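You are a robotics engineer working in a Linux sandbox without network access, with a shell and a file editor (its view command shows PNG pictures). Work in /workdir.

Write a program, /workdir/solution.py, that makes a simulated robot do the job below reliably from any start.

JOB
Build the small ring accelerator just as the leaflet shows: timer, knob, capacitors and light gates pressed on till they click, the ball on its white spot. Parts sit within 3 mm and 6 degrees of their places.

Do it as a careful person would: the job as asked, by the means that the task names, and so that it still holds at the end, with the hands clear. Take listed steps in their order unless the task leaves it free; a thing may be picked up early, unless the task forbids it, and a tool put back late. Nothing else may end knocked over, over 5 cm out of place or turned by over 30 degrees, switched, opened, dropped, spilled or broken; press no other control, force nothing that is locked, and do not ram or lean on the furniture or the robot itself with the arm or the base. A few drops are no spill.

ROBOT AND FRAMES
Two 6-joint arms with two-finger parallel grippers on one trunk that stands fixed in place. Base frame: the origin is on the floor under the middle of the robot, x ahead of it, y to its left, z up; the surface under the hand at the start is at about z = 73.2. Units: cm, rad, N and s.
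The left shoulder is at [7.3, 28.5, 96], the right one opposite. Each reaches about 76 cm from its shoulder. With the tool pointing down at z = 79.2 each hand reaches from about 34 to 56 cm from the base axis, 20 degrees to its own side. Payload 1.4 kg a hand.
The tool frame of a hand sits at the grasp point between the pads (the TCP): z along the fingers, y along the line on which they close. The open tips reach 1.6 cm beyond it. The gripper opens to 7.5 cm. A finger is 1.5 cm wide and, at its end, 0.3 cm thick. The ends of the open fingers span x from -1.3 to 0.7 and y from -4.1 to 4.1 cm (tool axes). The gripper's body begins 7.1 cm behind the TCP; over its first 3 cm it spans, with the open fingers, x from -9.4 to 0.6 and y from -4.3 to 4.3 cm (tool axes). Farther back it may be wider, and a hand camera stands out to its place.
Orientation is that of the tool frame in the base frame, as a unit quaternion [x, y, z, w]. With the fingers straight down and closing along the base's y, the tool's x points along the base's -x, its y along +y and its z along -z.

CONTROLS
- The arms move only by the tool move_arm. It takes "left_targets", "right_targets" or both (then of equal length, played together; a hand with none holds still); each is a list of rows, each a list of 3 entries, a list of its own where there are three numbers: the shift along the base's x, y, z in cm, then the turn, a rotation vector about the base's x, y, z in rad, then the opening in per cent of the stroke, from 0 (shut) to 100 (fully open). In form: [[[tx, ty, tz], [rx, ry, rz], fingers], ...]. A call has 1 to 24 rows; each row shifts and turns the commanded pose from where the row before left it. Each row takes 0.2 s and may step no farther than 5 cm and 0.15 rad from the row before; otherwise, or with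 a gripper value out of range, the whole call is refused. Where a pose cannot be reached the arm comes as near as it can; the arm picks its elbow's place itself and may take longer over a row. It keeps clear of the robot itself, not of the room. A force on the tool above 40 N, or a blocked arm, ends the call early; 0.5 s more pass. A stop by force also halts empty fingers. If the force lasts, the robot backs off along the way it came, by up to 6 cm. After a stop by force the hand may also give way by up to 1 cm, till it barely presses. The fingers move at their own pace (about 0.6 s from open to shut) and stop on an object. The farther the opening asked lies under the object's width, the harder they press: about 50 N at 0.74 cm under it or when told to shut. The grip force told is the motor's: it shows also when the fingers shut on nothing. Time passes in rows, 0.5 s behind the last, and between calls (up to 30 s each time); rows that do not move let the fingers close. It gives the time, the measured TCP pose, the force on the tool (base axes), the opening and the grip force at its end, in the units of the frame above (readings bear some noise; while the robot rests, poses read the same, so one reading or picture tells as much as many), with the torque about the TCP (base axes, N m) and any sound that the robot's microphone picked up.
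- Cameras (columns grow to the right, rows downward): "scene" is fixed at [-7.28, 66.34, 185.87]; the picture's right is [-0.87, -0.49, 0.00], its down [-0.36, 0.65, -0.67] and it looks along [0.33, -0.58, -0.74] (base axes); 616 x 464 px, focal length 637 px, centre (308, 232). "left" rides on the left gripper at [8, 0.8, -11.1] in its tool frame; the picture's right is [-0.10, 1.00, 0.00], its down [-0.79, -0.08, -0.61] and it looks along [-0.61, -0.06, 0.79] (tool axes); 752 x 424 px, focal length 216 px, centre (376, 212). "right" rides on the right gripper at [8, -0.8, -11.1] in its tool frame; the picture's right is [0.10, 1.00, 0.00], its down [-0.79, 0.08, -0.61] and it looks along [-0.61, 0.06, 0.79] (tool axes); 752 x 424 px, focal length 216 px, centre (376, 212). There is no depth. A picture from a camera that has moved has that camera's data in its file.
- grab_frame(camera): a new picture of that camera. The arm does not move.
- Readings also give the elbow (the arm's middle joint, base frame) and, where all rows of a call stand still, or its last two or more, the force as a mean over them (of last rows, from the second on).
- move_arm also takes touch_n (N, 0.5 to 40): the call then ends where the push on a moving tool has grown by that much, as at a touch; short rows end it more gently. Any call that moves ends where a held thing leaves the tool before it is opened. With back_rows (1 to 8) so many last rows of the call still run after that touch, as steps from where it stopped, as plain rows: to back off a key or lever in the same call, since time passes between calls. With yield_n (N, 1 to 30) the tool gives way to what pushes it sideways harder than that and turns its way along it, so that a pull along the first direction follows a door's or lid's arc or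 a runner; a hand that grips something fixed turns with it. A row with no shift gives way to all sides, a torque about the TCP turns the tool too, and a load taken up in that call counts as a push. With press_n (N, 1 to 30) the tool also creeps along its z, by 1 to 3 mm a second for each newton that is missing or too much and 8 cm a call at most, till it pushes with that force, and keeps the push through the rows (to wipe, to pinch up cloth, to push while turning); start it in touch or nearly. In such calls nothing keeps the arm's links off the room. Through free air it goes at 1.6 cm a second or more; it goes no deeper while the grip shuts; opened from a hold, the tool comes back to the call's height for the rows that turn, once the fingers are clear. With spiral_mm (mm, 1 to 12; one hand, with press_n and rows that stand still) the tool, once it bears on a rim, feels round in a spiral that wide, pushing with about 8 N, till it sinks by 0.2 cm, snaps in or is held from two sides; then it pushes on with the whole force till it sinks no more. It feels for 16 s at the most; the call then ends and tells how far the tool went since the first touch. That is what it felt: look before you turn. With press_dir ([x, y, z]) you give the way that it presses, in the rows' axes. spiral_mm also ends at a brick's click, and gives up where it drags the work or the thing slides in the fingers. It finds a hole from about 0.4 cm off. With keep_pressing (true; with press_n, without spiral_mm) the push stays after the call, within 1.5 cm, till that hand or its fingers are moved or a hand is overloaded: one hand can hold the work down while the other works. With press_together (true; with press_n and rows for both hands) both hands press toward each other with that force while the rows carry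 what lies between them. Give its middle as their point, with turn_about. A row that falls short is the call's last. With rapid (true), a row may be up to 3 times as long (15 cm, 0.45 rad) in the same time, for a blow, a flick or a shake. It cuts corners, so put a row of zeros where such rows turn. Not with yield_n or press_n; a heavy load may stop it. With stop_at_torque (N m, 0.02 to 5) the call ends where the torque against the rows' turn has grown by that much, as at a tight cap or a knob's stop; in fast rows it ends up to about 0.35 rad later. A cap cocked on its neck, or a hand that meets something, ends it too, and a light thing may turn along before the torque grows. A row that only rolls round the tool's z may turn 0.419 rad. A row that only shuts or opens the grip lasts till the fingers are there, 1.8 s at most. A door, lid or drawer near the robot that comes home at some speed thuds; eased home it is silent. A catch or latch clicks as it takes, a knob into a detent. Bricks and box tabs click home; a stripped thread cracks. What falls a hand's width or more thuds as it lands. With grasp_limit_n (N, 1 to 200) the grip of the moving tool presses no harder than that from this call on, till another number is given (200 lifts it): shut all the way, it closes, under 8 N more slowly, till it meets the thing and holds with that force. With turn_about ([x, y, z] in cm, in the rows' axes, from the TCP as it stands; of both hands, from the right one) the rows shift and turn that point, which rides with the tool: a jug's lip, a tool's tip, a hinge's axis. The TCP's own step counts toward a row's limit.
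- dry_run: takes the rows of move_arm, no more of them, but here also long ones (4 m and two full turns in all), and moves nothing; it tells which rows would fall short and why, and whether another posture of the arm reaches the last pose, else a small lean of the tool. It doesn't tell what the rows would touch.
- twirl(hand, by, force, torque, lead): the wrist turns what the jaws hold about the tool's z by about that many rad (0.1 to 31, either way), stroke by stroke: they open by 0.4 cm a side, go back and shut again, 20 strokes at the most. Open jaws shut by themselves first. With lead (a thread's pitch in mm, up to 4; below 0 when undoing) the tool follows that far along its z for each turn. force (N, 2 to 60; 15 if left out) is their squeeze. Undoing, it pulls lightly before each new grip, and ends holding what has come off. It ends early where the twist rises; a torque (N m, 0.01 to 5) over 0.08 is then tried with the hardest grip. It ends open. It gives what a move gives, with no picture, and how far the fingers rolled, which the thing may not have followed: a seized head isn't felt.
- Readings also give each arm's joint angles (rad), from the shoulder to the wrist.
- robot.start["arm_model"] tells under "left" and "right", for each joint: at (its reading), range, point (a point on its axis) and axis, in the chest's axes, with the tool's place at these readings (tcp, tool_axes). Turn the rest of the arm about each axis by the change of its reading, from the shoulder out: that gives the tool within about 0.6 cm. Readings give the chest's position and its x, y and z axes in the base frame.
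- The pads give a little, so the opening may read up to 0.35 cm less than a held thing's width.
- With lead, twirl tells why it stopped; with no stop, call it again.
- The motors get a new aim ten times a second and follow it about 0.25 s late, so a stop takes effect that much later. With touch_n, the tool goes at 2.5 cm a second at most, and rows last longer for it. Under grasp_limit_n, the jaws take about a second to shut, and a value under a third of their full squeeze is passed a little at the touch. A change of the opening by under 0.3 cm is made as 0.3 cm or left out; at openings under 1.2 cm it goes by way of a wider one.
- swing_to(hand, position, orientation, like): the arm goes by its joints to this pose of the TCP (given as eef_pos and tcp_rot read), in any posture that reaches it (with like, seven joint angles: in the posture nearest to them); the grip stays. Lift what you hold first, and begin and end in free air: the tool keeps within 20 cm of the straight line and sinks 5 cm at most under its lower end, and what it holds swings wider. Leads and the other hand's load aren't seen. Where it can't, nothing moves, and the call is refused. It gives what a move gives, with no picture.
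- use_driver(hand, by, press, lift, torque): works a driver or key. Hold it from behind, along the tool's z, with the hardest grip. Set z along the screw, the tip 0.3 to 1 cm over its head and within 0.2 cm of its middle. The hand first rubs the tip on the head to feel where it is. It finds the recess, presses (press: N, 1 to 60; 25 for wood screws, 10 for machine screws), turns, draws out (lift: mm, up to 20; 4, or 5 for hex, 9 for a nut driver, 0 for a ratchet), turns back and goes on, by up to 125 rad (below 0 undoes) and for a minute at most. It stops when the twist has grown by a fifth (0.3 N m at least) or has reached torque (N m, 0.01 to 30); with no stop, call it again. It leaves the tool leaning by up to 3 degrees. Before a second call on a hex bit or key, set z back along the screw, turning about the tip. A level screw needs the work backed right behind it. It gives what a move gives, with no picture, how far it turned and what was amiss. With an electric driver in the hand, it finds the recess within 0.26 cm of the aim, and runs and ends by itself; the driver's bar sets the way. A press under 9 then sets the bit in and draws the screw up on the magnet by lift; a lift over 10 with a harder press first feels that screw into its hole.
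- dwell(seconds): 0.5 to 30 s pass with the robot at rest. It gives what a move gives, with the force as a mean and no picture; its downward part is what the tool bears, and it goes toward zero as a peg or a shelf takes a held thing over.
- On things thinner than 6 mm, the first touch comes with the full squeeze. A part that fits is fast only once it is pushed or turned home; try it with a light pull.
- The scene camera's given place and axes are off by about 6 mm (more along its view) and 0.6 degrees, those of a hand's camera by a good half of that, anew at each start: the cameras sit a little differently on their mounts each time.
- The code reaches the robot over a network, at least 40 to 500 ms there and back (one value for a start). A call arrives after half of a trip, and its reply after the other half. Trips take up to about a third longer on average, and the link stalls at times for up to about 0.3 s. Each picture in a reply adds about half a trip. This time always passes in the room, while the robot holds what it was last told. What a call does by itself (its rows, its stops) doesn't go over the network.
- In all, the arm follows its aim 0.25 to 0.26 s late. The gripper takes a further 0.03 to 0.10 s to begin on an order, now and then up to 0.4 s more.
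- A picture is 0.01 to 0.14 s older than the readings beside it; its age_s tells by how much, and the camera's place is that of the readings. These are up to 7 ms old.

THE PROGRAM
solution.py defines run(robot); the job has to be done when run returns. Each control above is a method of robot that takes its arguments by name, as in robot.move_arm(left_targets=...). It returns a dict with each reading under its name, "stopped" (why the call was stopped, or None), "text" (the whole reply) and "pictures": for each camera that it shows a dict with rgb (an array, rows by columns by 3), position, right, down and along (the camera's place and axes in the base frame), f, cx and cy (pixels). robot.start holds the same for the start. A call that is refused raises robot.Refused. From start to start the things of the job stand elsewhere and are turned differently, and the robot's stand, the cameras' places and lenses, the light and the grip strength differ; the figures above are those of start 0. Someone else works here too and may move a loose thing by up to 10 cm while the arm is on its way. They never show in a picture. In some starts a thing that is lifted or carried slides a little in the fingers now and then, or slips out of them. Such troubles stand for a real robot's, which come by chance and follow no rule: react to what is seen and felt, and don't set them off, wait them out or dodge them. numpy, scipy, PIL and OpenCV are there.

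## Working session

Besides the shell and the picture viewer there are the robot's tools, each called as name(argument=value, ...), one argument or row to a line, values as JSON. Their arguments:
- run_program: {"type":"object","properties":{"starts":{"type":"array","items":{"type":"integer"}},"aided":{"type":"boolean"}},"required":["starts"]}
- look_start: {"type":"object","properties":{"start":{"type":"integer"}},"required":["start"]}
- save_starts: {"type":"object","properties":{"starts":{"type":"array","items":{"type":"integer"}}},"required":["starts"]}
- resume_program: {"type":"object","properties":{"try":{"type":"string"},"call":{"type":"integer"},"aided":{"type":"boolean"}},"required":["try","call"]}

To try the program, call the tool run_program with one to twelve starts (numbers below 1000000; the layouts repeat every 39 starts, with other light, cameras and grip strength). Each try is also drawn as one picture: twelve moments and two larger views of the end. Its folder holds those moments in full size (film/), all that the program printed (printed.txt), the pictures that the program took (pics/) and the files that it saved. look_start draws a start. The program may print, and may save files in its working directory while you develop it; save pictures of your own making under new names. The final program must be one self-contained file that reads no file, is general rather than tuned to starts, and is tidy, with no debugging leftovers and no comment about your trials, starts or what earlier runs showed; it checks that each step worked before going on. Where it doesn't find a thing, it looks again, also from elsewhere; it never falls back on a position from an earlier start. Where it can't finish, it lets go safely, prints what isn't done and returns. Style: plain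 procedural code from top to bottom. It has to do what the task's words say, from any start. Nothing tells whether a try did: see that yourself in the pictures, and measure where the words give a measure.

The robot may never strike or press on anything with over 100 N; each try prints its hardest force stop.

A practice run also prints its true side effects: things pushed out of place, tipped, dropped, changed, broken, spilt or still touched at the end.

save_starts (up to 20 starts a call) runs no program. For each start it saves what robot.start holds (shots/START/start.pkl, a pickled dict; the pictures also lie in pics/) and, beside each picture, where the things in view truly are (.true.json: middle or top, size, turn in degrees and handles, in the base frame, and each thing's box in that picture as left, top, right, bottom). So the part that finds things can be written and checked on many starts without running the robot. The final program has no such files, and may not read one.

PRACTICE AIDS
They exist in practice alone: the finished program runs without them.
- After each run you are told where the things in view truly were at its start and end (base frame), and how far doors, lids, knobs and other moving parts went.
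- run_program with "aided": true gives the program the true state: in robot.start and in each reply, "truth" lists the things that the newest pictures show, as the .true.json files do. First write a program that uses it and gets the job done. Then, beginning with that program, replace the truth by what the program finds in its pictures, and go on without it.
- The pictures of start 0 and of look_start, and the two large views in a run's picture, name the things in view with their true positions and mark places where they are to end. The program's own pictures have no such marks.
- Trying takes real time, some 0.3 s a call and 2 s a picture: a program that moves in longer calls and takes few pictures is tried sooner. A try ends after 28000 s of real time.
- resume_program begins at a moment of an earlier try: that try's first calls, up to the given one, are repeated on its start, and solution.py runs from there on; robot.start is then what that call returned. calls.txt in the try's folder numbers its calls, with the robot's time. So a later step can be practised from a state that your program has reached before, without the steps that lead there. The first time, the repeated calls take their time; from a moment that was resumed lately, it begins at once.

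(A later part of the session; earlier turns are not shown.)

```bash
cd /workdir; cat src/7_act.py src/8_run.py; cat dev/t_a.py dev/hooks.py mk.sh
```

```text
# ---------------------------------------------------------------- keeping track of the parts

BY_SIZE = [BLUE_COIL, ORANGE_COIL, TIMER, CAPACITOR, CURVE, CLIP, DISC, GATE, KNOB, BALL]


def gather(views):
    for kind in BY_SIZE:
        collect(views, kind)
    for part, view in itertools.product(world.parts, views):
        if part.kind is CAPACITOR and part.pose is not None and part.top_known < 1:
            note_print(view, part)


def seek(kinds, spots):
    """Looks at one spot after another, each from its direction, while parts of these kinds are lost."""
    for x, y, direction in spots:
        if not any(part.kind in kinds for part in lost_parts()):
            return
        with suppress(Trouble):
            gather([look_at(np.array([x, y, MAT_TOP + 1]), 22, direction)])


def seek_nearby():
    """Looks for parts that have just been lost, round where they were last."""
    for part in lost_parts():
        if part.last is not None:
            seek([part.kind], [(*part.last[:2], direction) for direction in ((0, 0, -1), (0, 0.6, -1), (0, -0.6, -1))])
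            part.last = None


def seek_everywhere(kinds):
    front, back, right, left = world.mat
    ys = sorted(np.linspace(right + 10, left - 6, 6), key=lambda y: -y if kinds[0] in (CURVE, CLIP) else y)
    seek(kinds, [(x, y, direction) for direction in ((0.2, 0, -1), (0.3, 0.6, -1), (0.3, -0.6, -1))
                 for side in (ys[:3], ys[3:]) for x in (back + 3, front + 7, (front + back) / 2) for y in side])


def survey():
    """Finds the board, calibrates both arms on it, and finds the mat, the fixtures and the parts."""
    find_board()
    views = []
    for arm in world.arms[::-1]:
        views += calibrate(arm, 7)
    x, y, _ = world.state[BOARD.slot]
    for arm in world.arms:
        for ahead, aside in ((-7, 26), (13, 26), (13, 44), (-7, 44)):
            with suppress(Trouble):
                views.insert(0, look_at(np.array([x + ahead, y - arm.side * aside, MAT_TOP]), 26, arms=[arm]))
                track_board(views[0])
    for view in views:
        view.pose = camera_at(view.arm, view.q)
    world.mat = find_mat(views)
    world.leaflet, world.spools = find_fixtures(views)
    world.fixed = fixed_relief()
    world.parts = [Record(kind=kind, pose=None, last=None, place=None, blame=0, stops=0, failures=0)
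                   for kind in BY_SIZE for _ in kind.places or [None]]
    gather(views)
    for kinds in ([CURVE, CLIP], [kind for kind in STEPS if kind not in (CURVE, CLIP)]):
        seek_everywhere(kinds)


def laid_down(kind, T):
    """The resting pose nearest to T."""
    rest = max(kind.rests, key=lambda rest: rest[2, :3] @ T[2, :3])
    R, (x, y, _) = T @ inverse(rest), middle_of(kind, T)
    return shift(x, y, ground_height(x, y)) @ turn("z", np.arctan2(R[1, 0] - R[0, 1], R[0, 0] + R[1, 1])) @ rest


def lose(part, T):
    part.last, part.pose = middle_of(part.kind, T), None


def recheck(view, part, thorough):
    """Fits a loose part afresh near where it was; if thorough, in whichever way it may lie there."""
    kind, back = part.kind, inverse(view.pose)
    middle = middle_of(kind, back @ part.pose)
    evidence, screens = setting(view, part, back @ part.pose)
    T, reach = laid_down(kind, part.pose), int(view.focal / middle[2]) + 1
    starts = [slid(view, kind, T, likeness(view, kind, back @ T, evidence, reach)[1]), part.pose]
    fit = max((fit_resting(view, kind, start, evidence, screens) for start in starts[:1 + thorough]), key=lambda f: f.merit)
    if thorough:
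        other = search_part(view, kind, evidence, project(view, middle), reach, screens, fit.match < 0.62 or kind.name in world.upset)
        if other and other.merit > fit.merit + 0.02:
            return other
    return fit


def update(part, fit):
    """Takes over a new fit, keeping what is known of a capacitor's top."""
    along = part.pose[:3, 2] @ fit.pose[:3, 2]
    part.pose, part.doubt = fit.pose, fit.doubt
    if part.kind is CAPACITOR and along < -0.8:
        swap_ends(part)
    elif along < 0.8:
        part.top_known = 0.0
    if max(rest[2, :3] @ fit.pose[2, :3] for rest in (part.kind.rests[:part.kind.usual_rests] @ part.kind.twins[:, None]).reshape(-1, 4, 4)) < 0.8:
        world.upset.add(part.kind.name)


def review(view, target):
    """Brings the target and its neighbours up to date; those that are not there count as lost."""
    track_mat(view, screens_of(view, surroundings(view)))
    centre = middle_of(target.kind, target.pose)
    near = [part for part in world.parts if part.pose is not None and norm(middle_of(part.kind, part.pose) - centre) < 16]
    for part in sorted(near, key=lambda part: part is target):
        if part is target or shows(view, middle_of(part.kind, part.pose)):
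            fit = recheck(view, part, part is target)
            note("  recheck", part.kind.name, part is target, fit.match, fit.score, stride(part.pose, fit.pose) * [10, 10, 10, 57, 57, 57])
            if part is target: show("hover", view, part.kind.shape, Record(pose=inverse(view.pose) @ fit.pose, score=fit.match))
            if fit.match > (0.55 if part is target else 0.72) and fit.score > 0.25:
                update(part, fit)
            elif part is target or fit.match < 0.2:
                lose(part, part.pose)
    gather([view])


def find_top(part):
    """Looks at the ends of a capacitor till it is clear which one bears the print."""
    for side in (1, -1, 1, -1):
        if part.pose is not None and part.top_known < 0.3:
            review(look_at(middle_of(part.kind, part.pose), 17, side * part.pose[:3, 2] + [0, 0, -0.9]), part)


# ---------------------------------------------------------------- taking and setting down

def holds(arm, width):
    return abs(arm.opening - width + 0.1) < 0.55


def above(arm, T, height):
    """The pose so far above T, or as far as the arm can go."""
    poses = shift(z=height * np.array([1, 0.75, 0.5, 0.35])) @ T
    return poses[(slack(joints_for(arm, poses)) > 0.02).argmax()]


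def approach(move):
    """Looks at the part from above its grasp; tells whether the planned move still suits."""
    arm, part, before = move.arm, move.part, move.part.pose
    withdraw(arm)
    arm.grip = min(move.width + move.play, STROKE)
    travel(arm, above(arm, part.pose @ move.grasp @ move.skew, 5))
    review(snap(arm), part)
    if part.pose is None:
        return False
    twin = min(part.kind.twins, key=lambda twin: norm(gap(before, part.pose @ twin)[3:]))
    part.pose, part.doubt = part.pose @ twin, restated(part.doubt, inverse(twin))
    T = part.pose @ move.grasp @ move.skew
    room = headroom(widened(relief(part), 0.2), carry(T, hand_cloud(arm, arm.grip)))
    return norm(gap(before, part.pose) * [1, 1, 1, 6, 6, 6]) < 2 and room > 0.02 and slack(joints_for(arm, T)) > -0.05


def take(move):
    """Grips the part and notes how it sits in the hand."""
    arm, part, grasp = move.arm, move.part, move.grasp @ move.skew
    T = part.pose @ grasp
    settle(arm, shift(z=tool_now(arm)[2, 3] - T[2, 3]) @ T, 2, 0.4, 2)
    if lower(arm, T, 0, 0.8):
        ease(arm, arm.free_lag)
        if tool_now(arm)[2, 3] > T[2, 3] + 0.35:
            raise Trouble("the fingers have met something")
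    settle(arm, T, 2, 0.2, 2)
    view = snap(arm)
    seen = inverse(view.pose) @ part.pose
    fit = refit(view, part, seen, part.doubt + spread(0.05, 0.3 * DEG), resting_doubt(part.kind, part.pose, 0.4), [seen])
    show("grasp", view, part.kind.shape, fit)
    if fit.match < 0.35 and fit.score < 0.4 or fit.score < 0.2:
        raise Trouble("the part is not between the fingers")
    part.pose = view.pose @ fit.pose
    settle(arm, part.pose @ grasp, 2, 0.22, 3)
    set_grip(arm, 0)
    note("  shut", arm.opening, world.reply[arm.name + "_finger_force"], gap(grasp, inverse(part.pose) @ tool_now(arm)) * [10, 10, 10, 57, 57, 57])
    if not holds(arm, move.width):
        set_grip(arm, move.width + move.play)
        raise Trouble("the fingers have not shut on the part")
    # The pads centre the part between them and turn it to lie flat on them.
    offset = gap(move.grasp, inverse(part.pose) @ tool_now(arm)) * [1, 0, 1, 0, 1, 0]
    arm.in_hand = arm.usual_hold = inverse(move.grasp @ nudge(offset))
    loose = spread((0.04, 0.06, 0.04), np.array([1.2, 1.2, 2.2]) * DEG) * (1 + 30 * (move.play > PLAY["take"]))
    arm.hold_doubt = fit.doubt + restated(loose, move.grasp @ shift(z=1))
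    arm.load, arm.width, arm.origin, part.pose = part, move.width, part.pose, None


def leave_shelf(arm):
    """Brings a part that has lain under the robot's shelf out from there."""
    x, y, _ = carry(tool_now(arm) @ arm.in_hand, arm.load.kind.shape.points).T
    depth = SHELF_EDGE + 2 - x[abs(y) < SHELF_HALF + 2].min(initial=np.inf)
    if depth > 0:
        T = shift(z=3.8) @ tool_now(arm)
        glide(arm, T)
        glide(arm, shift(x=depth) @ T)


def swung_fit(view, fit):
    """A clearly better fit of the part in the hand, swung far round between the pads, if there is one."""
    arm, kind = view.arm, view.arm.load.kind
    pads = inverse(calibration(arm)[1]) @ shift(z=0.8)
    evidence, screens = setting(view, arm.load, fit.pose, 0.5)
    poses = [pads @ shift(x, 0, z) @ turn("y", angle * DEG) @ shift(z=-0.8) @ arm.usual_hold
             for angle in range(-90, 91, 15) for x in (-0.7, 0, 0.7) for z in (-0.7, 0, 0.7)]
    for T in sorted(poses, key=lambda T: -likeness(view, kind, T, evidence, 3)[0])[:6]:
        doubt = restated(spread((0.4, 0.04, 0.4), np.array([1.5, 10, 1.5]) * DEG), inverse(T) @ pads)
        other = fit_part(view, kind, T, doubt, evidence, screens)
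        if other.match > 0.6 and other.merit > fit.merit + (0 if fit.match > 0.6 else 0.25):
            fit, other.shifted = other, True
    return fit


def study_load(view):
    """Fits the part in the hand, allowing for it having slid the way its weight pulls, now or when it was lifted."""
    arm, hold = view.arm, view.arm.usual_hold
    if not holds(arm, arm.width):
        raise Trouble("the part has left the fingers")
    mount, pads = calibration(arm)[1], shift(z=1)
    downs = np.c_[[-arm.origin[2, :3], -(tool_now(arm) @ hold)[2, :3]], np.zeros((2, 3))]
    tight = arm.hold_doubt + 0.1 ** 2 * downs.T @ downs
    wide = arm.hold_doubt + 0.4 ** 2 * downs.T @ downs + restated(spread((0.1, 0.04, 0.1), np.array([1.5, 6, 1.5]) * DEG), inverse(hold) @ pads)
    starts = [inverse(mount) @ pads @ turn("y", angle * DEG) @ inverse(pads) @ hold @ nudge(slide * downs.mean(0))
              for angle in (0, -9, 9) for slide in (0, 0.3, 0.6)]
    fit = refit(view, arm.load, starts[0], tight, wide, starts)
    if fit.match < 0.5:
        fit = swung_fit(view, fit)
    show("hand", view, arm.load.kind.shape, fit)
    arm.in_hand = mount @ fit.pose
    if fit.shifted:
        note("  SLID", gap(hold, arm.in_hand) * [10, 10, 10, 57, 57, 57])
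        arm.usual_hold, arm.hold_doubt = arm.in_hand, 2 * fit.doubt


def tool_for(arm, end):
    """The tool pose that brings the part in the hand to a pose close by."""
    T = end @ inverse(arm.in_hand)
    if norm(gap(tool_now(arm), T)[3:]) > 20 * DEG:
        raise Trouble("the part has turned in the fingers")
    return T


def let_go(arm):
    """Opens the fingers as wide as there is room for, and draws them up."""
    part, T, heights = arm.load, tool_now(arm), widened(relief(), 0.2)
    plays = [play for play in (1.8, 1.3, 0.9) if headroom(heights, carry(T, hand_cloud(arm, arm.width + play))) > 0]
    set_grip(arm, arm.width + max(plays, default=PLAY["place"]))
    part.pose, arm.load = T @ arm.in_hand, None
    withdraw(arm, 4)


def set_down(arm, end):
    """Sets the part in the hand down on the table."""
    part = arm.load
    travel(arm, above(arm, end @ inverse(arm.in_hand), 2.5))
    view = snap(arm)
    track_mat(view, screens_of(view, surroundings(view)))
    study_load(view)
    T = tool_for(arm, end)
    if not lower(arm, T, 0.6, 0.8):
        settle(arm, shift(z=0.6) @ T, 5, 0.25, 3)
        lower(arm, T, -0.8, 0.3, 0.15)
    ease(arm, arm.free_lag)
    note("  set down", stride(tool_now(arm), T) * [10, 10, 10, 57, 57, 57])
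    if tool_now(arm)[2, 3] > T[2, 3] + 0.7:
        raise Trouble("something lies under the part")
    let_go(arm)
    part.pose = laid_down(part.kind, part.pose)
    part.stops += 1


def drag(part):
    """Draws a part that no grasp suits a little way along the table, under the tips of the shut fingers."""
    kind, middle = part.kind, middle_of(part.kind, part.pose)
    plan = plan_drag(part)
    if plan is None:
        review(look_at(middle, 17), part)
        raise Trouble("no grasp suits the part")
    arm, T, way = plan
    note("MOVE drag", kind.name, arm.name, middle, way, T[:3, 2], T[:3, 0])
    withdraw(arm)
    set_grip(arm, 0)
    travel(arm, above(arm, T, 3))
    review(snap(arm), part)
    if part.pose is None or norm(middle_of(kind, part.pose) - middle) > 1.5:
        return
    T = shift(*middle_of(kind, part.pose) - middle) @ T
    settle(arm, shift(z=height_over(arm, T)) @ T, 1, 0.2, 3)
    if lower(arm, T, -1.0, 0.3, 0.2):
        send(arm, [np.r_[way, 0, 0, 0] / 12] * 12 + [np.zeros(6)])
        note("  dragged", stride(T, tool_now(arm)) * [10, 10, 10, 57, 57, 57], arm.force)
        part.pose = shift(*(tool_now(arm) - T)[:2, 3]) @ part.pose
        ease(arm, arm.free_lag)
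    withdraw(arm, 3)
    review(look_at(middle_of(kind, part.pose), 17), part)


def recover(arm):
    """After trouble, leaves the hand empty and clear of the work."""
    wait(0.5)
    part = arm.load
    for choose in (stop_for_load, lambda arm: arm.origin):
        try:
            if arm.load is not None and holds(arm, arm.width):
                set_down(arm, choose(arm))
        except Trouble as trouble:
            note("TROUBLE in recovery", trouble)
    if arm.load is not None:
        T = tool_now(arm)
        if holds(arm, arm.width):
            glide(arm, shift(z=MAT_TOP - T[2, 3]) @ T, touch_n=8)
            set_grip(arm, arm.width + PLAY["take"])
        world.upset.add(part.kind.name)
        lose(part, T @ arm.in_hand)
        arm.load = None
    if not arm.parked:
        withdraw(arm)


# ---------------------------------------------------------------- building

def board_in(view):
    """The board's pose as this view shows it."""
    screens = screens_of(view, surroundings(view, built=False))[2:]
    fit = track_board(view, screens)
    if fit is None:
        unsettle(BOARD, 0.4, 1.5 * DEG)
        fit = track_board(view, screens) or search_board(view)
    if fit is None:
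        world.board_lost = True
        raise Trouble("the board is not where it was")
    return view.pose @ fit.pose


def sight(move):
    """The tool pose that puts the part in the hand on its place, by a picture of both."""
    view = snap(move.arm)
    study_load(view)
    return tool_for(move.arm, board_in(view) @ move.place @ move.twin)


def height_over(arm, T):
    return tool_now(arm)[2, 3] - T[2, 3]


def learn_from_touch(arm, T):
    """Corrects the hold and the tool's goal by the height at which the part has met a rim.

    A picture is least sure along its line of sight, so that is where the error is put.
    """
    error = min(height_over(arm, T) - arm.load.kind.rims, key=abs)
    if not 0.07 < abs(error) < 0.45:
        return T
    sight_line = arm.in_hand[:3, 3] - calibration(arm)[1][:3, 3]
    change = shift(*sight_line * (error - 0.07 * np.sign(error)) / max(-T[2, :3] @ sight_line, 5))
    arm.in_hand, arm.usual_hold = change @ arm.in_hand, change @ arm.usual_hold
    return T @ inverse(change)


def feel_in(arm, T, floor, push):
    """Circles about the goal, ever wider, with the command so far below the tool, till the part has sunk to a height."""
    radius, goal = 0.35, T
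    for _ in range(12):
        height = height_over(arm, T)
        if world.clicked or height < floor or radius > 0.85:
            return
        step = stride(tool_now(arm), goal).clip(-0.3, 0.3)
        step[2] = arm.free_lag[2] - push - lag(arm)[2]
        circle(arm, step, radius)
        note("   circled", radius, stride(tool_now(arm), T) * [10, 10, 10, 57, 57, 57], "lag", (lag(arm) - arm.free_lag)[:3] * 10, arm.force)
        radius += 0.12
        if height - height_over(arm, T) > 0.15:
            radius, goal = 0.3, pose(tool_now(arm)[:3, 3], T[:3, :3])


def press_home(arm, T, force):
    """Pushes ever harder, keeping the tool upright, till the part clicks."""
    while not world.clicked and arm.force[2] < force and arm.free_lag[2] - lag(arm)[2] < 7 and height_over(arm, T) > -0.7:
        note("   press", stride(tool_now(arm), T) * [10, 10, 10, 57, 57, 57], "lag", (lag(arm) - arm.free_lag)[:3] * 10, arm.force)
        if send(arm, [stride(tool_now(arm), pose(tool_now(arm)[:3, 3] - [0, 0, 0.7], T[:3, :3])), np.zeros(6)]):
            break
    note("   pressed", world.clicked, stride(tool_now(arm), T) * [10, 10, 10, 57, 57, 57], arm.force)


def draw_out(arm, T, height):
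    """Lifts a part that has not gone home, shaking it loose if it jams; tells whether it has come free."""
    for radius in (0.3, 0.5, 0.5):
        if not rise(arm, max(height - height_over(arm, T), 0.3)):
            return True
        circle(arm, np.array([0, 0, 0.9, 0, 0, 0]), radius)
        ease(arm, arm.free_lag)
    return False


def insert(move):
    """Brings the part in the hand onto its place; it is still held afterwards."""
    arm, kind = move.arm, move.part.kind
    size, hover, seated = 0.8 * kind.radius, kind.engage + kind.drop + 0.35, kind.drop + 0.3
    aside = shift(*move.end[:3, 0] * kind.berth)
    travel(arm, above(arm, move.end @ move.twin @ inverse(arm.in_hand), hover + 1.2))
    T = sight(move)
    settle(arm, aside @ shift(z=hover + 0.9) @ T, size, 0.25, 3)
    free = True
    for attempt, force in enumerate((26, 29, 32, 35)):
        if free and not lower(arm, aside @ T, hover + 0.2, 0.5):
            T = sight(move)
            settle(arm, aside @ shift(z=hover) @ T, size, 0.07, 6)
            if not (kind.berth and lower(arm, aside @ T, kind.engage - 0.5, 0.3)):
                lower(arm, T, -0.6, 0.3, min(kind.engage, PIN_HEIGHT) - 0.4)
        note("  held at", stride(tool_now(arm), T) * [10, 10, 10, 57, 57, 57], world.clicked)
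        if not world.clicked and seated < height_over(arm, T) < hover + 0.1:
            T = learn_from_touch(arm, T)
            # A capacitor needs a push from its socket's rim on, so a light touch does not find the socket.
            if kind is not CAPACITOR:
                feel_in(arm, T, seated, 0.35)
            elif attempt:
                feel_in(arm, T, 0.45, 1.3)
            note("  felt", stride(tool_now(arm), T) * [10, 10, 10, 57, 57, 57], world.clicked, arm.force)
        if kind.clicks and height_over(arm, T) < (hover + 0.1 if kind is CAPACITOR else max(seated, kind.engage - 0.45)):
            press_home(arm, T, force)
        ease(arm, arm.free_lag)
        if world.clicked if kind.clicks else height_over(arm, T) < seated:
            if kind.drop:
                settle(arm, shift(z=height_over(arm, T) + 0.15) @ T, size, 0.08, 6)
            return
        T = sight(move)
        note("  stuck", stride(tool_now(arm), T) * [10, 10, 10, 57, 57, 57])
        free = draw_out(arm, T, hover + 0.7)
    if free:
        raise Trouble("the part does not go onto its place")


def assign(part, place):
    """Counts a part as built in on a place or, without one, as loose."""
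    part.pose, part.place = None, place
    world.built = joined([(BARE_BOARD, shift())] + [(other.kind.shape, other.place) for other in world.parts if other.place is not None])


def check_seat(view, part):
    """A part that the view does not show on its place is loose again, where it lies."""
    T = inverse(view.pose) @ board_in(view) @ part.place
    if part.kind is BALL:
        wide, starts = spread((0.6, 0.1, 0.03), DEG), [T @ shift(x) for x in (0, -0.4, 0.4)]
    else:
        wide, starts = spread(0.5, 8 * DEG), [T, T @ shift(z=0.6)]
    fit = refit(view, part, T, spread(0.05, 0.7 * DEG), wide, starts)
    show("seat", view, part.kind.shape, fit)
    if fit.match < 0.4 or norm(gap(T, fit.pose) * [1, 1, 1, 3, 3, 1]) > (0.25 if part.kind is BALL else 0.35):
        assign(part, None)
        part.pose, part.doubt = view.pose @ fit.pose, fit.doubt
        raise Trouble("the part does not sit on its place")


def build_in(move):
    """Puts the part in the hand on its place. A click vouches for it; all others are looked at."""
    world.clicked = False
    try:
        insert(move)
    except Trouble:
        if not (move.part.kind.clicks and world.clicked):
            raise
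    let_go(move.arm)
    assign(move.part, move.place)
    if not (move.part.kind.clicks and world.clicked):
        check_seat(snap(move.arm), move.part)


def perform(move):
    part = move.part
    note("MOVE", part.kind.name, move.arm.name, middle_of(part.kind, part.pose), move.width, move.play, "to", move.end[:3, 3], move.place is not None, move.cost, (part.pose @ move.grasp)[:3, 2])
    part.blame = part.blame + blame_for(move)
    if not approach(move):
        return
    take(move)
    leave_shelf(move.arm)
    if move.place is None:
        set_down(move.arm, move.end @ move.twin)
    else:
        build_in(move)
    part.blame = 0


def advance(part):
    """One move toward building a part in."""
    part.failures += 1
    if part.kind is CAPACITOR:
        find_top(part)
    if part.pose is None:
        return
    move = plan_move(part, free_places(part.kind))
    if move is None:
        other = in_the_way(part)
        move = other and plan_move(other, [])
    if move is None or move.play > PLAY["take"] and part.failures % 4 == 3:
        drag(part)
    else:
        perform(move)
    part.failures -= 1


def loose(kind):
    return [part for part in world.parts if part.kind is kind and part.place is None]


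def build(kind):
    """Builds in all parts of a kind, taking each up afresh after trouble."""
    for _ in range(10 + 8 * len(kind.places)):
        if not loose(kind):
            return
        try:
            if world.board_lost:
                find_board()
            seek_nearby()
            found = [part for part in loose(kind) if part.pose is not None]
            if found:
                advance(min(found, key=lambda part: (part.failures, -part.stops, norm(part.pose[:2, 3] - board_pose()[:2, 3]))))
            else:
                seek_everywhere([kind])
                world.upset.update(part.kind.name for part in lost_parts() if part.kind is kind)
        except Trouble as trouble:
            note("TROUBLE", trouble)
            for arm in world.arms:
                recover(arm)
        if checkpoint(kind): return


# ---------------------------------------------------------------- the job

def prepare():
    """Surveys the table, and starts over if that fails."""
    for _ in range(2):
        try:
            return survey()
        except Trouble as trouble:
            note("TROUBLE", trouble)
            for arm in world.arms:
                recover(arm)
    survey()


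def finish():
    """Leaves both hands empty and clear of the work."""
    for step, arm in itertools.product((recover, park), world.arms):
        try:
            step(arm)
        except (Trouble, world.robot.Refused) as trouble:
            print(f"The {arm.name} hand may not be clear: {trouble}.")


def run(robot):
    set_up(robot)
    try:
        prepare()
        save_world()
        for kind in STEPS:
            build(kind)
            if loose(kind):
                break
    except (Trouble, robot.Refused) as trouble:
        print(f"Stopped: {trouble}.")
    finish()
    missing = [part.kind.name for part in world.parts if part.kind.places and part.place is None]
    if missing or not world.parts:
        print("Not built in:", ", ".join(missing) or "all parts")
    else:
        print("The accelerator is built.")


def run(robot):
    CAP.time, CAP.troubles = 3600, 6
    set_up(robot)
    prepare()
    save_world()
    for kind in STEPS:
        needs = {"knob": [TIMER], "light gate": [BLUE_COIL, ORANGE_COIL], "ball": [ORANGE_COIL]}.get(kind.name, [])
        if time.time() - T0 < CAP.time and not any(loose(k) for k in needs): build(kind)
    finish()
    note("MISSING", [part.kind.name for part in world.parts if part.kind.places and part.place is None])


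# ---- development hooks
import pickle, os, time, sys, traceback
np.set_printoptions(precision=2, suppress=True, linewidth=200)
LOG = []
T0 = time.time()
SHOW = Record(n=0, on=True, pic=0, call=0)
def note(*a):
    with open('notes.txt', 'a') as f: print(f"[{time.time()-T0:.0f}s c{SHOW.call} p{SHOW.pic}]", *[round(float(v), 2) if isinstance(v, (float, np.floating)) else v for v in a], file=f if SHOW.on else sys.stdout)
def overlay(view, items, screens=(), z=None, size=520):
    rgb = (view.light.clip(0, 1) ** (1 / 2.2) * 255).astype(np.uint8)
    uvs = [visible_edges(view, s, T, screens).pixels for s, T in items]
    a = np.concatenate(uvs + [np.zeros((0, 2))])
    if not len(a): a = np.array([[0, 0], view.size])
    crop = np.r_[np.maximum(a.min(0) - 22, 0), np.minimum(a.max(0) + 22, view.size)].astype(int)
    z = z or min(6, size / max(crop[2:] - crop[:2]) if max(crop[2:] - crop[:2]) < 300 else 1.6)
    im = cv2.resize(rgb[crop[1]:crop[3], crop[0]:crop[2]], None, fx=z, fy=z, interpolation=cv2.INTER_CUBIC)
    for uv, col in zip(uvs, [(0, 255, 255), (255, 0, 255), (255, 255, 0)] * 9):
        for u, v in (uv - crop[:2] + .5) * z - .5: cv2.circle(im, (int(round(u * 16)), int(round(v * 16))), 12, col, -1, cv2.LINE_AA, 4)
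    return im[::-1, ::-1].copy()
def show(tag, view, shape, fit, screens=()):
    if not SHOW.on or fit is None: return
    os.makedirs('show', exist_ok=True); SHOW.n += 1
    im = overlay(view, [(shape, fit.pose)], screens)
    cv2.putText(im, f"p{SHOW.pic} {tag} {fit.score:.2f}", (4, 16), 0, .5, (255, 255, 255), 1)
    cv2.imwrite(f'show/{SHOW.pic:03d}_{SHOW.n:04d}_{tag}.jpg', im[:, :, ::-1])
class Logged:
    def __init__(s, r):
        s.r = r; s.start = r.start; s.Refused = r.Refused; s.keep('start', {}, r.start)
    def keep(s, name, kw, r):
        d = {k: r[k] for k in r.keys() if k != 'pictures'}; d['call'] = name; d['args'] = kw
        if r.get('pictures'):
            d['pictures'] = {c: {k: (cv2.imencode('.png', np.asarray(p[k]))[1] if k == 'rgb' else p[k]) for k in p.keys()} for c, p in r['pictures'].items()}
        if hasattr(world, 'state'): d['state'] = world.state.copy()
        if name == 'grab_frame': d['world'] = world_dict()
        with open('log.pkl', 'ab') as f: pickle.dump(d, f)
        if 'truth' in d: SHOW.truth = d['truth']
    def __getattr__(s, name):
        def call(**kw):
            SHOW.call += 1; SHOW.pic += name == 'grab_frame'
            r = getattr(s.r, name)(**kw); s.keep(name, kw, r)
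            odd = [l for l in r['text'].split('\n') if l and not l.startswith(('left_', 'right_', 'chest', 'time', 'stops so far', 'right joints', 'left joints')) and 'as much as was asked' not in l]
            if odd and name != 'grab_frame': note('TEXT', odd)
            return r
        return call
_run = run
def run(robot):
    try: _run(Logged(robot))
    except Exception as e: note(traceback.format_exc()); print('CRASH', repr(e))
    import resource; note('END', 'cpu', time.process_time(), 'MB', resource.getrusage(resource.RUSAGE_SELF).ru_maxrss // 1024)
def world_dict():
    d = {k: v for k, v in world.__dict__.items() if k not in ('robot', 'reply', 'built', 'fixed', 'parts', 'arms')}
    def place(p): return None if p.place is None else [q is p.place for q in p.kind.places].index(True)
    d['parts'] = [{**p.__dict__, 'kind': p.kind.name, 'place': place(p), 'blame': 0} for p in world.parts]
    d['arms'] = [{**a.__dict__, 'load': None if a.load is None else [p is a.load for p in world.parts].index(True)} for a in world.arms]
    d['SHOW'] = (SHOW.call, SHOW.pic)
    return d
def save_world():
    """a checkpoint to resume from"""
    os.makedirs('cp', exist_ok=True)
    pickle.dump(world_dict(), open(f'cp/{SHOW.call:04d}.pkl', 'wb')); note('CHECKPOINT', SHOW.call)
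try: START = int(os.getcwd().split('_start')[-1])
except ValueError: START = 0
CAP = Record(time=1e9, troubles=3)
def checkpoint(kind):
    save_world()
    return time.time() - T0 > CAP.time or sum(p.failures for p in world.parts if p.kind is kind) >= CAP.troubles
def set_up_resume(robot, path):
    load_world(robot, path)
    read_arms(robot.start)
    for arm in world.arms: arm.aim = stated_tool(arm, arm.q)
def load_world(robot, path):
    d = pickle.load(open(path, 'rb')) if isinstance(path, str) else dict(path); SHOW.call, SHOW.pic = d.pop('SHOW')
    world.__dict__.update(d); world.robot = robot
    world.parts = [Record(**p) for p in d['parts']]
    for p in world.parts:
        p.kind = [k for k in BY_SIZE if k.name == p.kind][0]
        if p.place is not None: p.place = p.kind.places[p.place]
    world.arms = [Record(**a) for a in d['arms']]
    for a in world.arms:
        if a.load is not None: a.load = world.parts[a.load]
    world.fixed = fixed_relief()
    world.built = joined([(BARE_BOARD, shift())] + [(p.kind.shape, p.place) for p in world.parts if p.place is not None])
#!/bin/bash
# mk.sh [extra files]: development build
cd /workdir; cat src/*.py "$@" dev/hooks.py > solution.py; python -m py_compile solution.py && wc -l solution.py
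```

```bash
cd /workdir; sed -n 315,336p src/3_fit.py; sed -n 1,88p src/4_find.py
```

```text
    if world.board_known and (inverse(view.pose @ rough.pose) @ board_pose())[0, 0] < 0:
        rough.pose = rough.pose @ turn("z", PI)
    fit = max((fit_edges(view, world.built, rough.pose, doubt, screens, search) for search in (WIDE[1:], MEDIUM)),
              key=lambda f: f.score)
    show("search", view, world.built, fit, screens)
    if fit.score < 0.54 or fit.support < 150:
        return None
    if not world.board_known:
        marks = project(view, carry(fit.pose, [(x, y, 0) for x in (-1.6, -0.8, 0, 0.8, 1.6) for y in (11.5, -11.5)]))
        u, v = marks.round().astype(int).clip(0, view.size - 1).T
        signs = (colour_mask(view, "blue")[v, u] * 1 - colour_mask(view, "orange")[v, u]) * inside(view, marks)
        vote = signs[::2].sum() - signs[1::2].sum()
        if abs(vote) < 3:
            return None
        if vote < 0:
            fit = fit_edges(view, world.built, fit.pose @ turn("z", PI), doubt, screens, NARROW)
    elif learn(view, BOARD, fit):
        return fit
    T = view.pose @ fit.pose
    world.state[BOARD.slot] = T[0, 3], T[1, 3], np.arctan2(T[1, 0], T[0, 0])
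    unsettle(BOARD, 10, 0.3)
    return fit if learn(view, BOARD, fit) else None


# ---------------------------------------------------------------- finding things by colour
# A colour is three ranges: of log(red / green), of log(blue / green) and of log brightness,
# after the picture has been balanced on the mat.

MAT_COLOUR = np.array([68, 90, 77]) / 255
COLOURS = {"mat": ((-0.55, -0.15), (-0.35, -0.04), (-2.4, 0)), "lime": ((-2, -0.55), (-2, -0.25), (-2, 1)),
           "blue": ((-2, -0.2), (0.24, 2), (-3, 1)), "purple": ((0.08, 1), (0.22, 2), (-3, 1)),
           "red": ((0.5, 3), (-0.46, 0.3), (-3, 1)), "orange": ((0.38, 1.1), (-3, -0.42), (-3, 1)),
           "yellow": ((-0.12, 0.34), (-3, -0.66), (-3, 1)), "grey": ((-0.2, 0.04), (0.02, 0.25), (-2.2, -0.3)),
           "dark": ((-0.15, 0.28), (-0.13, 0.25), (-5, -1.3)), "pale": ((-0.13, 0.075), (-0.08, 0.09), (-0.95, 1)),
           "table": ((0.07, 0.3), (-0.27, -0.06), (-1.2, 1))}
DULL = ("grey", "dark", "pale")


def colour_mask(view, colour, shadow=0.0):
    """The pixels of a colour, which may lie in a shadow so deep."""
    if view.shades is None:
        logs = np.log(cv2.GaussianBlur(view.light, (0, 0), 0.6) + 0.002) / 2.2
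        red, green, blue = np.moveaxis(logs, 2, 0)
        mat = (abs(green - red - 0.3) < 0.15) & (abs(green - blue - 0.17) < 0.12)
        if mat.sum() > 6000:
            view.arm.balance = (np.log(MAT_COLOUR) - np.median(logs[mat][::7], 0)).astype(np.float32)
        logs += view.arm.balance
        view.shades = np.dstack([logs[..., 0] - logs[..., 1], logs[..., 2] - logs[..., 1], logs.max(2)])
    low, high = np.transpose(COLOURS[colour])
    return cv2.inRange(view.shades, low - [0, 0, shadow], high) > 0


def seen_share(views, colour, unseen=0.0):
    """For each cell of the table, the share of the views that show this colour there."""
    maps = [ground_map(view, colour_mask(view, colour).astype(np.uint8), MAT_TOP) for view in views]
    hits, looks = sum(found * shown.astype(int) for found, shown in maps), sum(shown.astype(int) for _, shown in maps)
    return np.where(looks, hits / np.maximum(looks, 1), unseen).astype(np.float32)


def find_mat(views):
    """Finds the mat, calibrates on its edges, and gives its front, back, right and left limit."""
    size = [round(2 * half / CELL) | 1 for half in MAT_HALF]
    cover = cv2.blur(seen_share(views, "mat", 0.5), size, borderType=cv2.BORDER_CONSTANT)
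    at = np.unravel_index(cover.argmax(), cover.shape)
    world.state[MAT.slot] = GROUND_X[at], GROUND_Y[at], 0
    if sum(track_mat(view, screens_of(view, [])) for view in views) < 3:
        raise Trouble("the mat is not to be found")
    for view in views:
        view.pose = camera_at(view.arm, view.q)
    return [middle + side * half for middle, half in zip(world.state[MAT.slot], MAT_HALF) for side in (-1, 1)]


def find_fixtures(views):
    """The foot of the leaflet and the middles of the spools on either side of it."""
    behind = (GROUND_X > world.mat[1] - 2) & (GROUND_X < world.mat[1] + 24)
    white, table = seen_share(views, "pale"), seen_share(views, "table")

    def foot(x, y):
        face, before = (x > 0) & (x < 3) & (abs(y) < 21), (x < 0) & (x > -3) & (abs(y) < 21)
        return balanced(face, before | ((x > -1) & (x < 2) & (abs(abs(y) - 22.5) < 1.5)))

    _, leaflet = best_place(white, foot, np.arange(-16, 17, 2) * DEG, behind & (GROUND_X < world.mat[1] + 14))
    spools = []
    for side in (-1, 1):
        beside = behind & (side * (GROUND_Y - leaflet[1, 3]) > 28) & (GROUND_X > world.mat[1] + 9)
        beside &= (GROUND_Y > world.mat[2]) & (GROUND_Y < world.mat[3] + 5)
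        spools.append(best_place(1 - table.clip(0, 0.5) * 2, lambda x, y: balanced(
            (x < 2) & (np.hypot(x, y) < 10), (x < 2) & (abs(np.hypot(x, y) - 11.5) < 1.5)), [0], beside)[1])
    return leaflet, spools


def on_mat(x, y, margin=0.0):
    x0, y0, yaw = world.state[MAT.slot]
    x, y = x - x0, y - y0
    return (abs(x + yaw * y) < MAT_HALF[0] - margin) & (abs(y - yaw * x) < MAT_HALF[1] - margin)


def on_board(x, y, margin=0.0):
    return (abs(carry(inverse(board_pose()), [(x, y, 0)])[0, :2]) + margin < BOARD_HALF).all()


def ground_height(x, y):
    """The height of what lies under a part: the board with what is built on it, the mat or the bare table."""
    if on_board(x, y):
        return np.median(heights_of(world.built, board_pose(), *np.meshgrid(x + np.linspace(-0.4, 0.4, 3), y + np.linspace(-0.4, 0.4, 3))).clip(BOARD_TOP))
    return MAT_TOP if on_mat(x, y, -0.5) else MAT_TOP - MAT_THICKNESS


def middle_of(kind, T):
    return carry(T, [kind.middle])[..., 0, :]
```

```bash
cd /workdir; ls; ls runs 2>/dev/null | tail -20; cat dev/t.sh dev/m.sh dev/n.sh; cat dev/s.py; cat dev/off.py; cat dev/ed.py
```

```text
__pycache__
dev
mk.sh
pics
runs
shots
solution.py
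src
start0
v
012_start6
012_start7
013_start2
013_start39
013_start40
013_start42
013_start44
013_start45
013_start47
013_start55
013_start58
013_start7
014_start0
015_start0
016_start10
016_start12
016_start17
016_start40
016_start5
016_start54
#!/bin/bash
# t.sh run starts... : one line per move, troubles in full
r=$1; shift
for s in "$@"; do echo "== $s"; cd /workdir/runs/$(printf %03d $r)_start$s
python - <<'PY'
import re
out=[]; 
for l in open('notes.txt'):
    m=re.match(r'\[(\d+)s c(\d+) p(\d+)\] +(.*)',l)
    if not m: out.append(l.strip()[:100]); continue
    t,c,p,x=m.groups()
    if x.startswith('MOVE'):
        w=x.split(); k=re.match(r'MOVE (drag )?(.*?) (left|right)',x)
        name={'capacitor':'C','timer':'T','knob':'K','blue coil':'Bc','orange coil':'Oc','track curve':'V','lock clip':'L','light gate':'G','ball':'O'}.get(k.group(2),k.group(2))
        out.append(name+k.group(3)[0]+('~' if k.group(1) else '' if ' True ' in x else '>')+('*' if re.search(r' 2\.2 to',x) else '')+c)
    elif x.startswith('TROUBLE'): out.append(f'\n  [c{c} p{p} {x[8:]}]')
    elif x.startswith('felt'): out[-1]+='f'
    elif x.startswith('stuck'): out[-1]+='!'
    elif x.startswith('SLID'): out[-1]+='s'
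    elif x.startswith(('MISSING','END','Trace')): out.append(x[:150])
    elif 'thud' in x: out[-1]+='(thud)'
print(' '.join(out))
PY
done
#!/bin/bash
# m.sh run start [from [to]]: the moves and troubles
cd /workdir/runs/$(printf %03d $1)_start$2
awk -v a=${3:-0} -v b=${4:-99999} '{c=$2; sub(/^c/,"",c); if ($1 !~ /^\[/ || (c+0>=a && c+0<=b)) print}' notes.txt | grep -E 'MOVE|TROUBLE|END|SLID|felt|held at|pressed|Error|MISSING' | sed -E 's/^\[[0-9]+s /[/; s/ +/ /g; s/\[ /[/g; s/ \]/]/g; s/(\.[0-9])[0-9]+/\1/g; s/(held at|felt|pressed|stuck)( True| False)? \[([^ ]+ [^ ]+ [^ ]+)[^]]*\].*/\1\2 [\3]/; s/(MOVE.*) \[[^]]*\]$/\1/; s/ 7[0-9]\.[0-9]?\]/]/g' | cut -c1-110
#!/bin/bash
# n.sh run start [from-call [to-call]] : notes without the noise
cd /workdir/runs/$(printf %03d $1)_start$2
awk -v a=${3:-0} -v b=${4:-99999} '{c=$2; sub(/^c/,"",c); if ($1 !~ /^\[/ || (c+0>=a && c+0<=b)) print}' notes.txt | grep -v -e '\] seen' -e '\] learn' -e CHECKPOINT | sed -E 's/^\[[0-9]+s /[/; s/ +/ /g; s/\[ /[/g; s/(\.[0-9])[0-9]+/\1/g' | cut -c1-170
# s.py run start pattern [pattern...] : sheet of overlays; pattern = pic[:tag]
import sys,glob,cv2,numpy as np
d=f'/workdir/runs/{int(sys.argv[1]):03d}_start{sys.argv[2]}/show'; ims=[]; size=330
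for p in sys.argv[3:]:
    n,_,t=p.partition(':'); fs=sorted(glob.glob(f'{d}/{int(n):03d}_*{t}*.jpg'))
    for f in fs[-1:]:
        im=cv2.imread(f); k=size/max(im.shape[:2]); im=cv2.resize(im,None,fx=k,fy=k,interpolation=cv2.INTER_AREA)
        ims.append(np.pad(im,((0,size-im.shape[0]),(0,size-im.shape[1]),(0,0))))
n=min(4,len(ims))
while len(ims)%n: ims.append(ims[0]*0)
cv2.imwrite('/workdir/v/a.png',np.vstack([np.hstack(ims[i:i+n]) for i in range(0,len(ims),n)]))
# offline access to logged tries
import sys, pickle, glob, os, numpy as np, cv2
sys.path.insert(0,'/workdir')
import solution as S
from solution import *
S.SHOW.on=False
def rundir(n,start=None): return sorted(glob.glob(f'/workdir/runs/{n:03d}_start{"*" if start is None else start}'))[0]
def log(n,start=None):
    out=[]
    with open(rundir(n,start)+'/log.pkl','rb') as f:
        while True:
            try: out.append(pickle.load(f))
            except EOFError: return out
def decode(p): return {**p,'rgb':cv2.imdecode(p['rgb'],1)}
def boot(L):
    st=dict(L[0]); st['pictures']={c:decode(p) for c,p in st['pictures'].items()}
    set_up(Record(start=st))
def views(L,final=True,only=None):
    """picture number -> view"""
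    out={}; n=0; last=[e for e in L if 'state' in e][-1]['state']
    for i,e in enumerate(L[1:],1):
        if e['call']!='grab_frame':
            read_arms(e); continue
        n+=1; c=e['args']['camera']
        if c=='scene' or (only and n not in only): continue
        world.state=(last if final else e['state']).copy()
        v=make_view(world.arms[c=='right'],decode(e['pictures'][c])); v.truth=e.get('truth'); v.n=n; v.call=i; v.state=world.state; out[n]=v
    return out
def rgb8(v): return (v.light.clip(0,1)**(1/2.2)*255).astype(np.uint8)
def sheet(ims,n,path='/workdir/v/a.png'):
    H=max(i.shape[0] for i in ims);W=max(i.shape[1] for i in ims)
    ims=[np.pad(i,((0,H-i.shape[0]),(0,W-i.shape[1]),(0,0))) for i in ims]
    while len(ims)%n: ims.append(ims[0]*0)
    cv2.imwrite(path,np.vstack([np.hstack(ims[i:i+n]) for i in range(0,len(ims),n)])[:,:,::-1])
def scat(x,y,lim,title='',c=None,n=300):
    im=np.full((n,n,3),255,np.uint8); P=lambda a,b:(int((a-lim[0])/(lim[1]-lim[0])*n),int(n-(b-lim[2])/(lim[3]-lim[2])*n))
    cv2.line(im,P(lim[0],0),P(lim[1],0),(170,)*3); cv2.line(im,P(0,lim[2]),P(0,lim[3]),(170,)*3); cv2.line(im,P(-999,-999),P(999,999),(210,)*3); cv2.rectangle(im,(0,0),(n-1,n-1),(0,0,0))
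    for i,(a,b) in enumerate(zip(x,y)): cv2.circle(im,P(a,b),2,[(0,0,220),(220,0,0),(0,160,0),(0,0,0)][0 if c is None else int(c[i])],-1)
    cv2.putText(im,title,(4,14),0,.45,(0,0,0)); return im
def sub(f,a,b,n=1):
    f='/workdir/'+f; s=open(f).read(); assert a in s,(f,a); open(f,'w').write(s.replace(a,b) if n==0 else s.replace(a,b,n))
def between(f,a,b,new):
    """replace from the start of a up to (not including) b"""
    f='/workdir/'+f; s=open(f).read(); i=s.index(a); j=len(s) if b is None else s.index(b,i+1); open(f,'w').write(s[:i]+new+s[j:])
```

```bash
cd /workdir; dev/t.sh 16 17 12 5; dev/n.sh 16 17 560 640 | head -60
```

```text
== 17
Cr>55 Cr78f Cr>108 Cr129f Tr155 Kr182 Bcr213 Ocr245 Vl275 Vl309 Vr347 Vl>384 Vr407 Ll439 Ll444 Ll448 Ll452 Ll456 Ll460 Ll464 Ll468 Ll472 Ll476 Ll480 Ll484 Ll488 Ll492 Ll496 Ll500 Ll504 Ll508 Ll512 Ll516 Ll520 Ll524 Ll528 Ll532 Ll536 Ll540 Ll544 Ll548 Ll552 Ll556 Ll560 Ll564 Ll568 Ll572 Ll576 Ll580 Ll584 Ll588 Ll592 Ll596 Ll600 Ll604 Ll608 Ll612 Ll616 Ll620 Ll624 Ll628 Ll632 Ll636 Ll640 Ll644 Ll648 Ll652 Ll656 Ll660 Ll664 Ll668 Gr>672 Gl>696 Gr721 Gr>751 Gr773f Or810 MISSING ['lock clip', 'lock clip', 'lock clip', 'lock clip', 'lock clip', 'lock clip'] END cpu 100.43 MB 338
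== 12
Cr>71 Cr95f Cr>124 
  [c130 p39 the fingers have met something] Cr>132 Cr>153s Cr175f Tr208 Tr210 Kr242 Bcr>273 Bcr294 Ocr>326 Ocr346 Vr372 Vr403f Vr441 
  [c449 p86 the arm has not arrived: stopped in row 4 (right hand): the held thing left the tool; the commanded pose is now the measured one] Vl>453 Vr474 Vl>506 
  [c513 p96 the fingers have met something] Vr>517 Vr539 Lr573! Lr616 Lr645 Lr672 Lr676 Lr680 Lr684 Lr688 Lr692 Lr696 Lr700 Lr704 
  [c712 p139 the part is not between the fingers] Lr717 Lr752s Lr786 
  [c792 p151 the part is not between the fingers] Lr797 Lr801 Lr805 
  [c813 p157 the part is not between the fingers] Lr818 Lr822 
  [c829 p161 the part is not between the fingers] Lr834 Lr838 
  [c845 p165 the part is not between the fingers] Lr850 Lr854 
  [c861 p169 the part is not between the fingers] Gr>864 Gr>889 Gr911 Gr>937 Gl>959 Gr982 Or1012 MISSING ['lock clip'] END cpu 121.94 MB 334
== 5
Cr>53 Cr>73 Cr95f Cr>125 Cr>146 Cr168f Tr203 Kr>234s Kr256 Bcr289 Ocr322 Ocr324 Vl352f!f!f!f Vl>469 Vr489 Vr529 Vl>*565 Vr587 Ll620!!!! 
  [c715 p109 the part does not go onto its place] Ll731 Ll763 Ll>791 Lr814! Ll>856 Lr878 Ll>911 Lr932 Lr958 Gr>984 Gr1005f Gr~1038 Gr~1054 Gr~1068 Gr~1092 Gr>*1118 Gr1140 Or1170 
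  [c1194 p179 the part does not sit on its place] Or1196 
  [c1202 p182 no grasp suits the part] 
  [c1230 p194 no grasp suits the part] 
  [c1288 p219 no grasp suits the part] 
  [c1346 p244 no grasp suits the part] MISSING ['ball'] END cpu 129.31 MB 337
[c560 p140] found lock clip [17.8 15.7 74.3] 0.8
[c560 p140] MOVE lock clip left [17.8 15.7 74.3] 1.2 1.0 to [38.4 -0.4 74.7] True 2.2 [-0.1 -0.0 -0.9]
[c562 p141] recheck lock clip True 0.0 0.3 [11.5 9.4 0.5 1.2 0.7 -0.7]
[c564 p142] found lock clip [17.9 15.7 74.3] 0.8
[c564 p142] MOVE lock clip left [17.9 15.7 74.3] 1.2 1.0 to [38.4 -0.4 74.7] True 2.2 [-0.1 -0.0 -0.9]
[c566 p143] recheck lock clip True 0.0 0.3 [8.4 -11.8 0.1 0.2 -0.5 3.3 ]
[c568 p144] found lock clip [17.9 15.7 74.3] 0.8
[c568 p144] MOVE lock clip left [17.9 15.7 74.3] 1.2 1.0 to [38.4 -0.4 74.7] True 2.2 [-0.1 -0.0 -0.9]
[c570 p145] recheck lock clip True 0.0 0.3 [11.1 10.1 0.2 3.2 1.0 -2.4]
[c572 p146] found lock clip [17.8 15.7 74.3] 0.8
[c572 p146] MOVE lock clip left [17.8 15.7 74.3] 1.2 1.0 to [38.4 -0.4 74.7] True 2.2 [-0.1 -0.0 -0.9]
[c574 p147] recheck lock clip True 0.0 0.3 [11.9 10.7 0.4 5.1 0.8 -3.2]
[c576 p148] found lock clip [17.9 15.7 74.3] 0.8
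[c576 p148] MOVE lock clip left [17.9 15.7 74.3] 1.2 1.0 to [38.4 -0.4 74.7] True 2.2 [-0.1 -0.0 -0.9]
[c578 p149] recheck lock clip True 0.0 0.3 [11.5 9.4 0.1 2.6 2.6 -1.0]
[c580 p150] found lock clip [17.9 15.7 74.3] 0.9
[c580 p150] MOVE lock clip left [17.9 15.7 74.3] 1.2 1.0 to [38.4 -0.4 74.7] True 2.2 [-0.1 -0.0 -0.9]
[c582 p151] recheck lock clip True 0.0 0.3 [12.2 10.3 0.2 0.3 0.2 4.6]
[c584 p152] found lock clip [17.9 15.7 74.3] 0.9
[c584 p152] MOVE lock clip left [17.9 15.7 74.3] 1.2 1.0 to [38.4 -0.4 74.7] True 2.2 [-0.1 -0.0 -0.9]
[c586 p153] recheck lock clip True 0.1 0.3 [11.7 9.7 0.3 1.3 1.2 0.7]
[c588 p154] found lock clip [17.9 15.7 74.3] 0.8
[c588 p154] MOVE lock clip left [17.9 15.7 74.3] 1.2 1.0 to [38.4 -0.4 74.7] True 2.2 [-0.1 -0.0 -0.9]
[c590 p155] recheck lock clip True 0.0 0.3 [11.0 8.6 0.3 -0.6 0.9 -2.8]
[c592 p156] found lock clip [17.9 15.7 74.3] 0.8
[c592 p156] MOVE lock clip left [17.9 15.7 74.3] 1.2 1.0 to [38.4 -0.4 74.7] True 2.2 [-0.1 -0.0 -0.9]
[c594 p157] recheck lock clip True 0.0 0.2 [11.8 9.4 0.3 2.5 -0.4 1.7]
[c596 p158] found lock clip [17.9 15.8 74.3] 0.8
[c596 p158] MOVE lock clip left [17.9 15.8 74.3] 1.2 1.0 to [38.4 -0.4 74.7] True 2.2 [-0.1 -0.0 -0.9]
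[c598 p159] recheck lock clip True 0.0 0.3 [11.5 9.6 0.4 0.2 0.9 3.4]
[c600 p160] found lock clip [17.8 15.8 74.3] 0.8
[c600 p160] MOVE lock clip left [17.8 15.8 74.3] 1.2 1.0 to [38.4 -0.4 74.7] True 2.2 [-0.1 -0.0 -0.9]
[c602 p161] recheck lock clip True 0.0 0.3 [11.7 10. 0.0 1.8 0.9 -0.4]
[c604 p162] found lock clip [17.9 15.7 74.3] 0.8
[c604 p162] MOVE lock clip left [17.9 15.7 74.3] 1.2 1.0 to [38.4 -0.4 74.7] True 2.2 [-0.1 -0.0 -0.9]
[c606 p163] recheck lock clip True 0.0 0.3 [12.1 9.4 0.3 2.6 -0.7 2.1]
[c608 p164] found lock clip [17.9 15.7 74.3] 0.8
[c608 p164] MOVE lock clip left [17.9 15.7 74.3] 1.2 1.0 to [38.4 -0.4 74.7] True 2.2 [-0.1 -0.0 -0.9]
[c610 p165] recheck lock clip True 0.0 0.3 [10.8 10.4 0.2 4.9 2.0 0.3]
[c612 p166] found lock clip [17.8 15.8 74.3] 0.8
[c612 p166] MOVE lock clip left [17.8 15.8 74.3] 1.2 1.0 to [38.4 -0.4 74.7] True 2.2 [-0.1 -0.0 -0.9]
[c614 p167] recheck lock clip True 0.1 0.3 [11.2 9.6 0.3 1.7 1.6 0.5]
[c616 p168] found lock clip [17.9 15.7 74.3] 0.8
[c616 p168] MOVE lock clip left [17.9 15.7 74.3] 1.2 1.0 to [38.4 -0.4 74.7] True 2.2 [-0.1 -0.0 -0.9]
[c618 p169] recheck lock clip True 0.0 0.3 [11.2 10.6 0.5 2.8 2.9 1.4]
[c620 p170] found lock clip [17.8 15.7 74.4] 0.9
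[c620 p170] MOVE lock clip left [17.8 15.7 74.4] 1.2 1.0 to [38.4 -0.4 74.7] True 2.2 [-0.1 -0.0 -0.9]
[c622 p171] recheck lock clip True 0.0 0.3 [12.0 10.3 0.1 3.4 -1.4 -0.9]
[c624 p172] found lock clip [17.9 15.8 74.3] 0.8
[c624 p172] MOVE lock clip left [17.9 15.8 74.3] 1.2 1.0 to [38.4 -0.4 74.7] True 2.2 [-0.1 -0.0 -0.9]
[c626 p173] recheck lock clip True 0.0 0.3 [12.9 10.2 0.1 1.3 -1.6 -1.9]
[c628 p174] found lock clip [17.8 15.7 74.3] 0.8
[c628 p174] MOVE lock clip left [17.8 15.7 74.3] 1.2 1.0 to [38.4 -0.4 74.7] True 2.2 [-0.1 -0.0 -0.9]
[c630 p175] recheck lock clip True 0.0 0.3 [11.1 8.8 0.4 0.2 1.3 2.1]
[c632 p176] found lock clip [17.8 15.7 74.3] 0.8
[c632 p176] MOVE lock clip left [17.8 15.7 74.3] 1.2 1.0 to [38.4 -0.4 74.7] True 2.2 [-0.1 -0.0 -0.9]
[c634 p177] recheck lock clip True 0.0 0.3 [12.8 8.0 0.1 1.1 -1.8 0.8]
[c636 p178] found lock clip [17.8 15.8 74.3] 0.8
[c636 p178] MOVE lock clip left [17.8 15.8 74.3] 1.2 1.0 to [38.4 -0.4 74.7] True 2.2 [-0.1 -0.0 -0.9]
[c638 p179] recheck lock clip True 0.0 0.3 [11.0 10.2 0.5 2.0 -0.2 -2.7]
```

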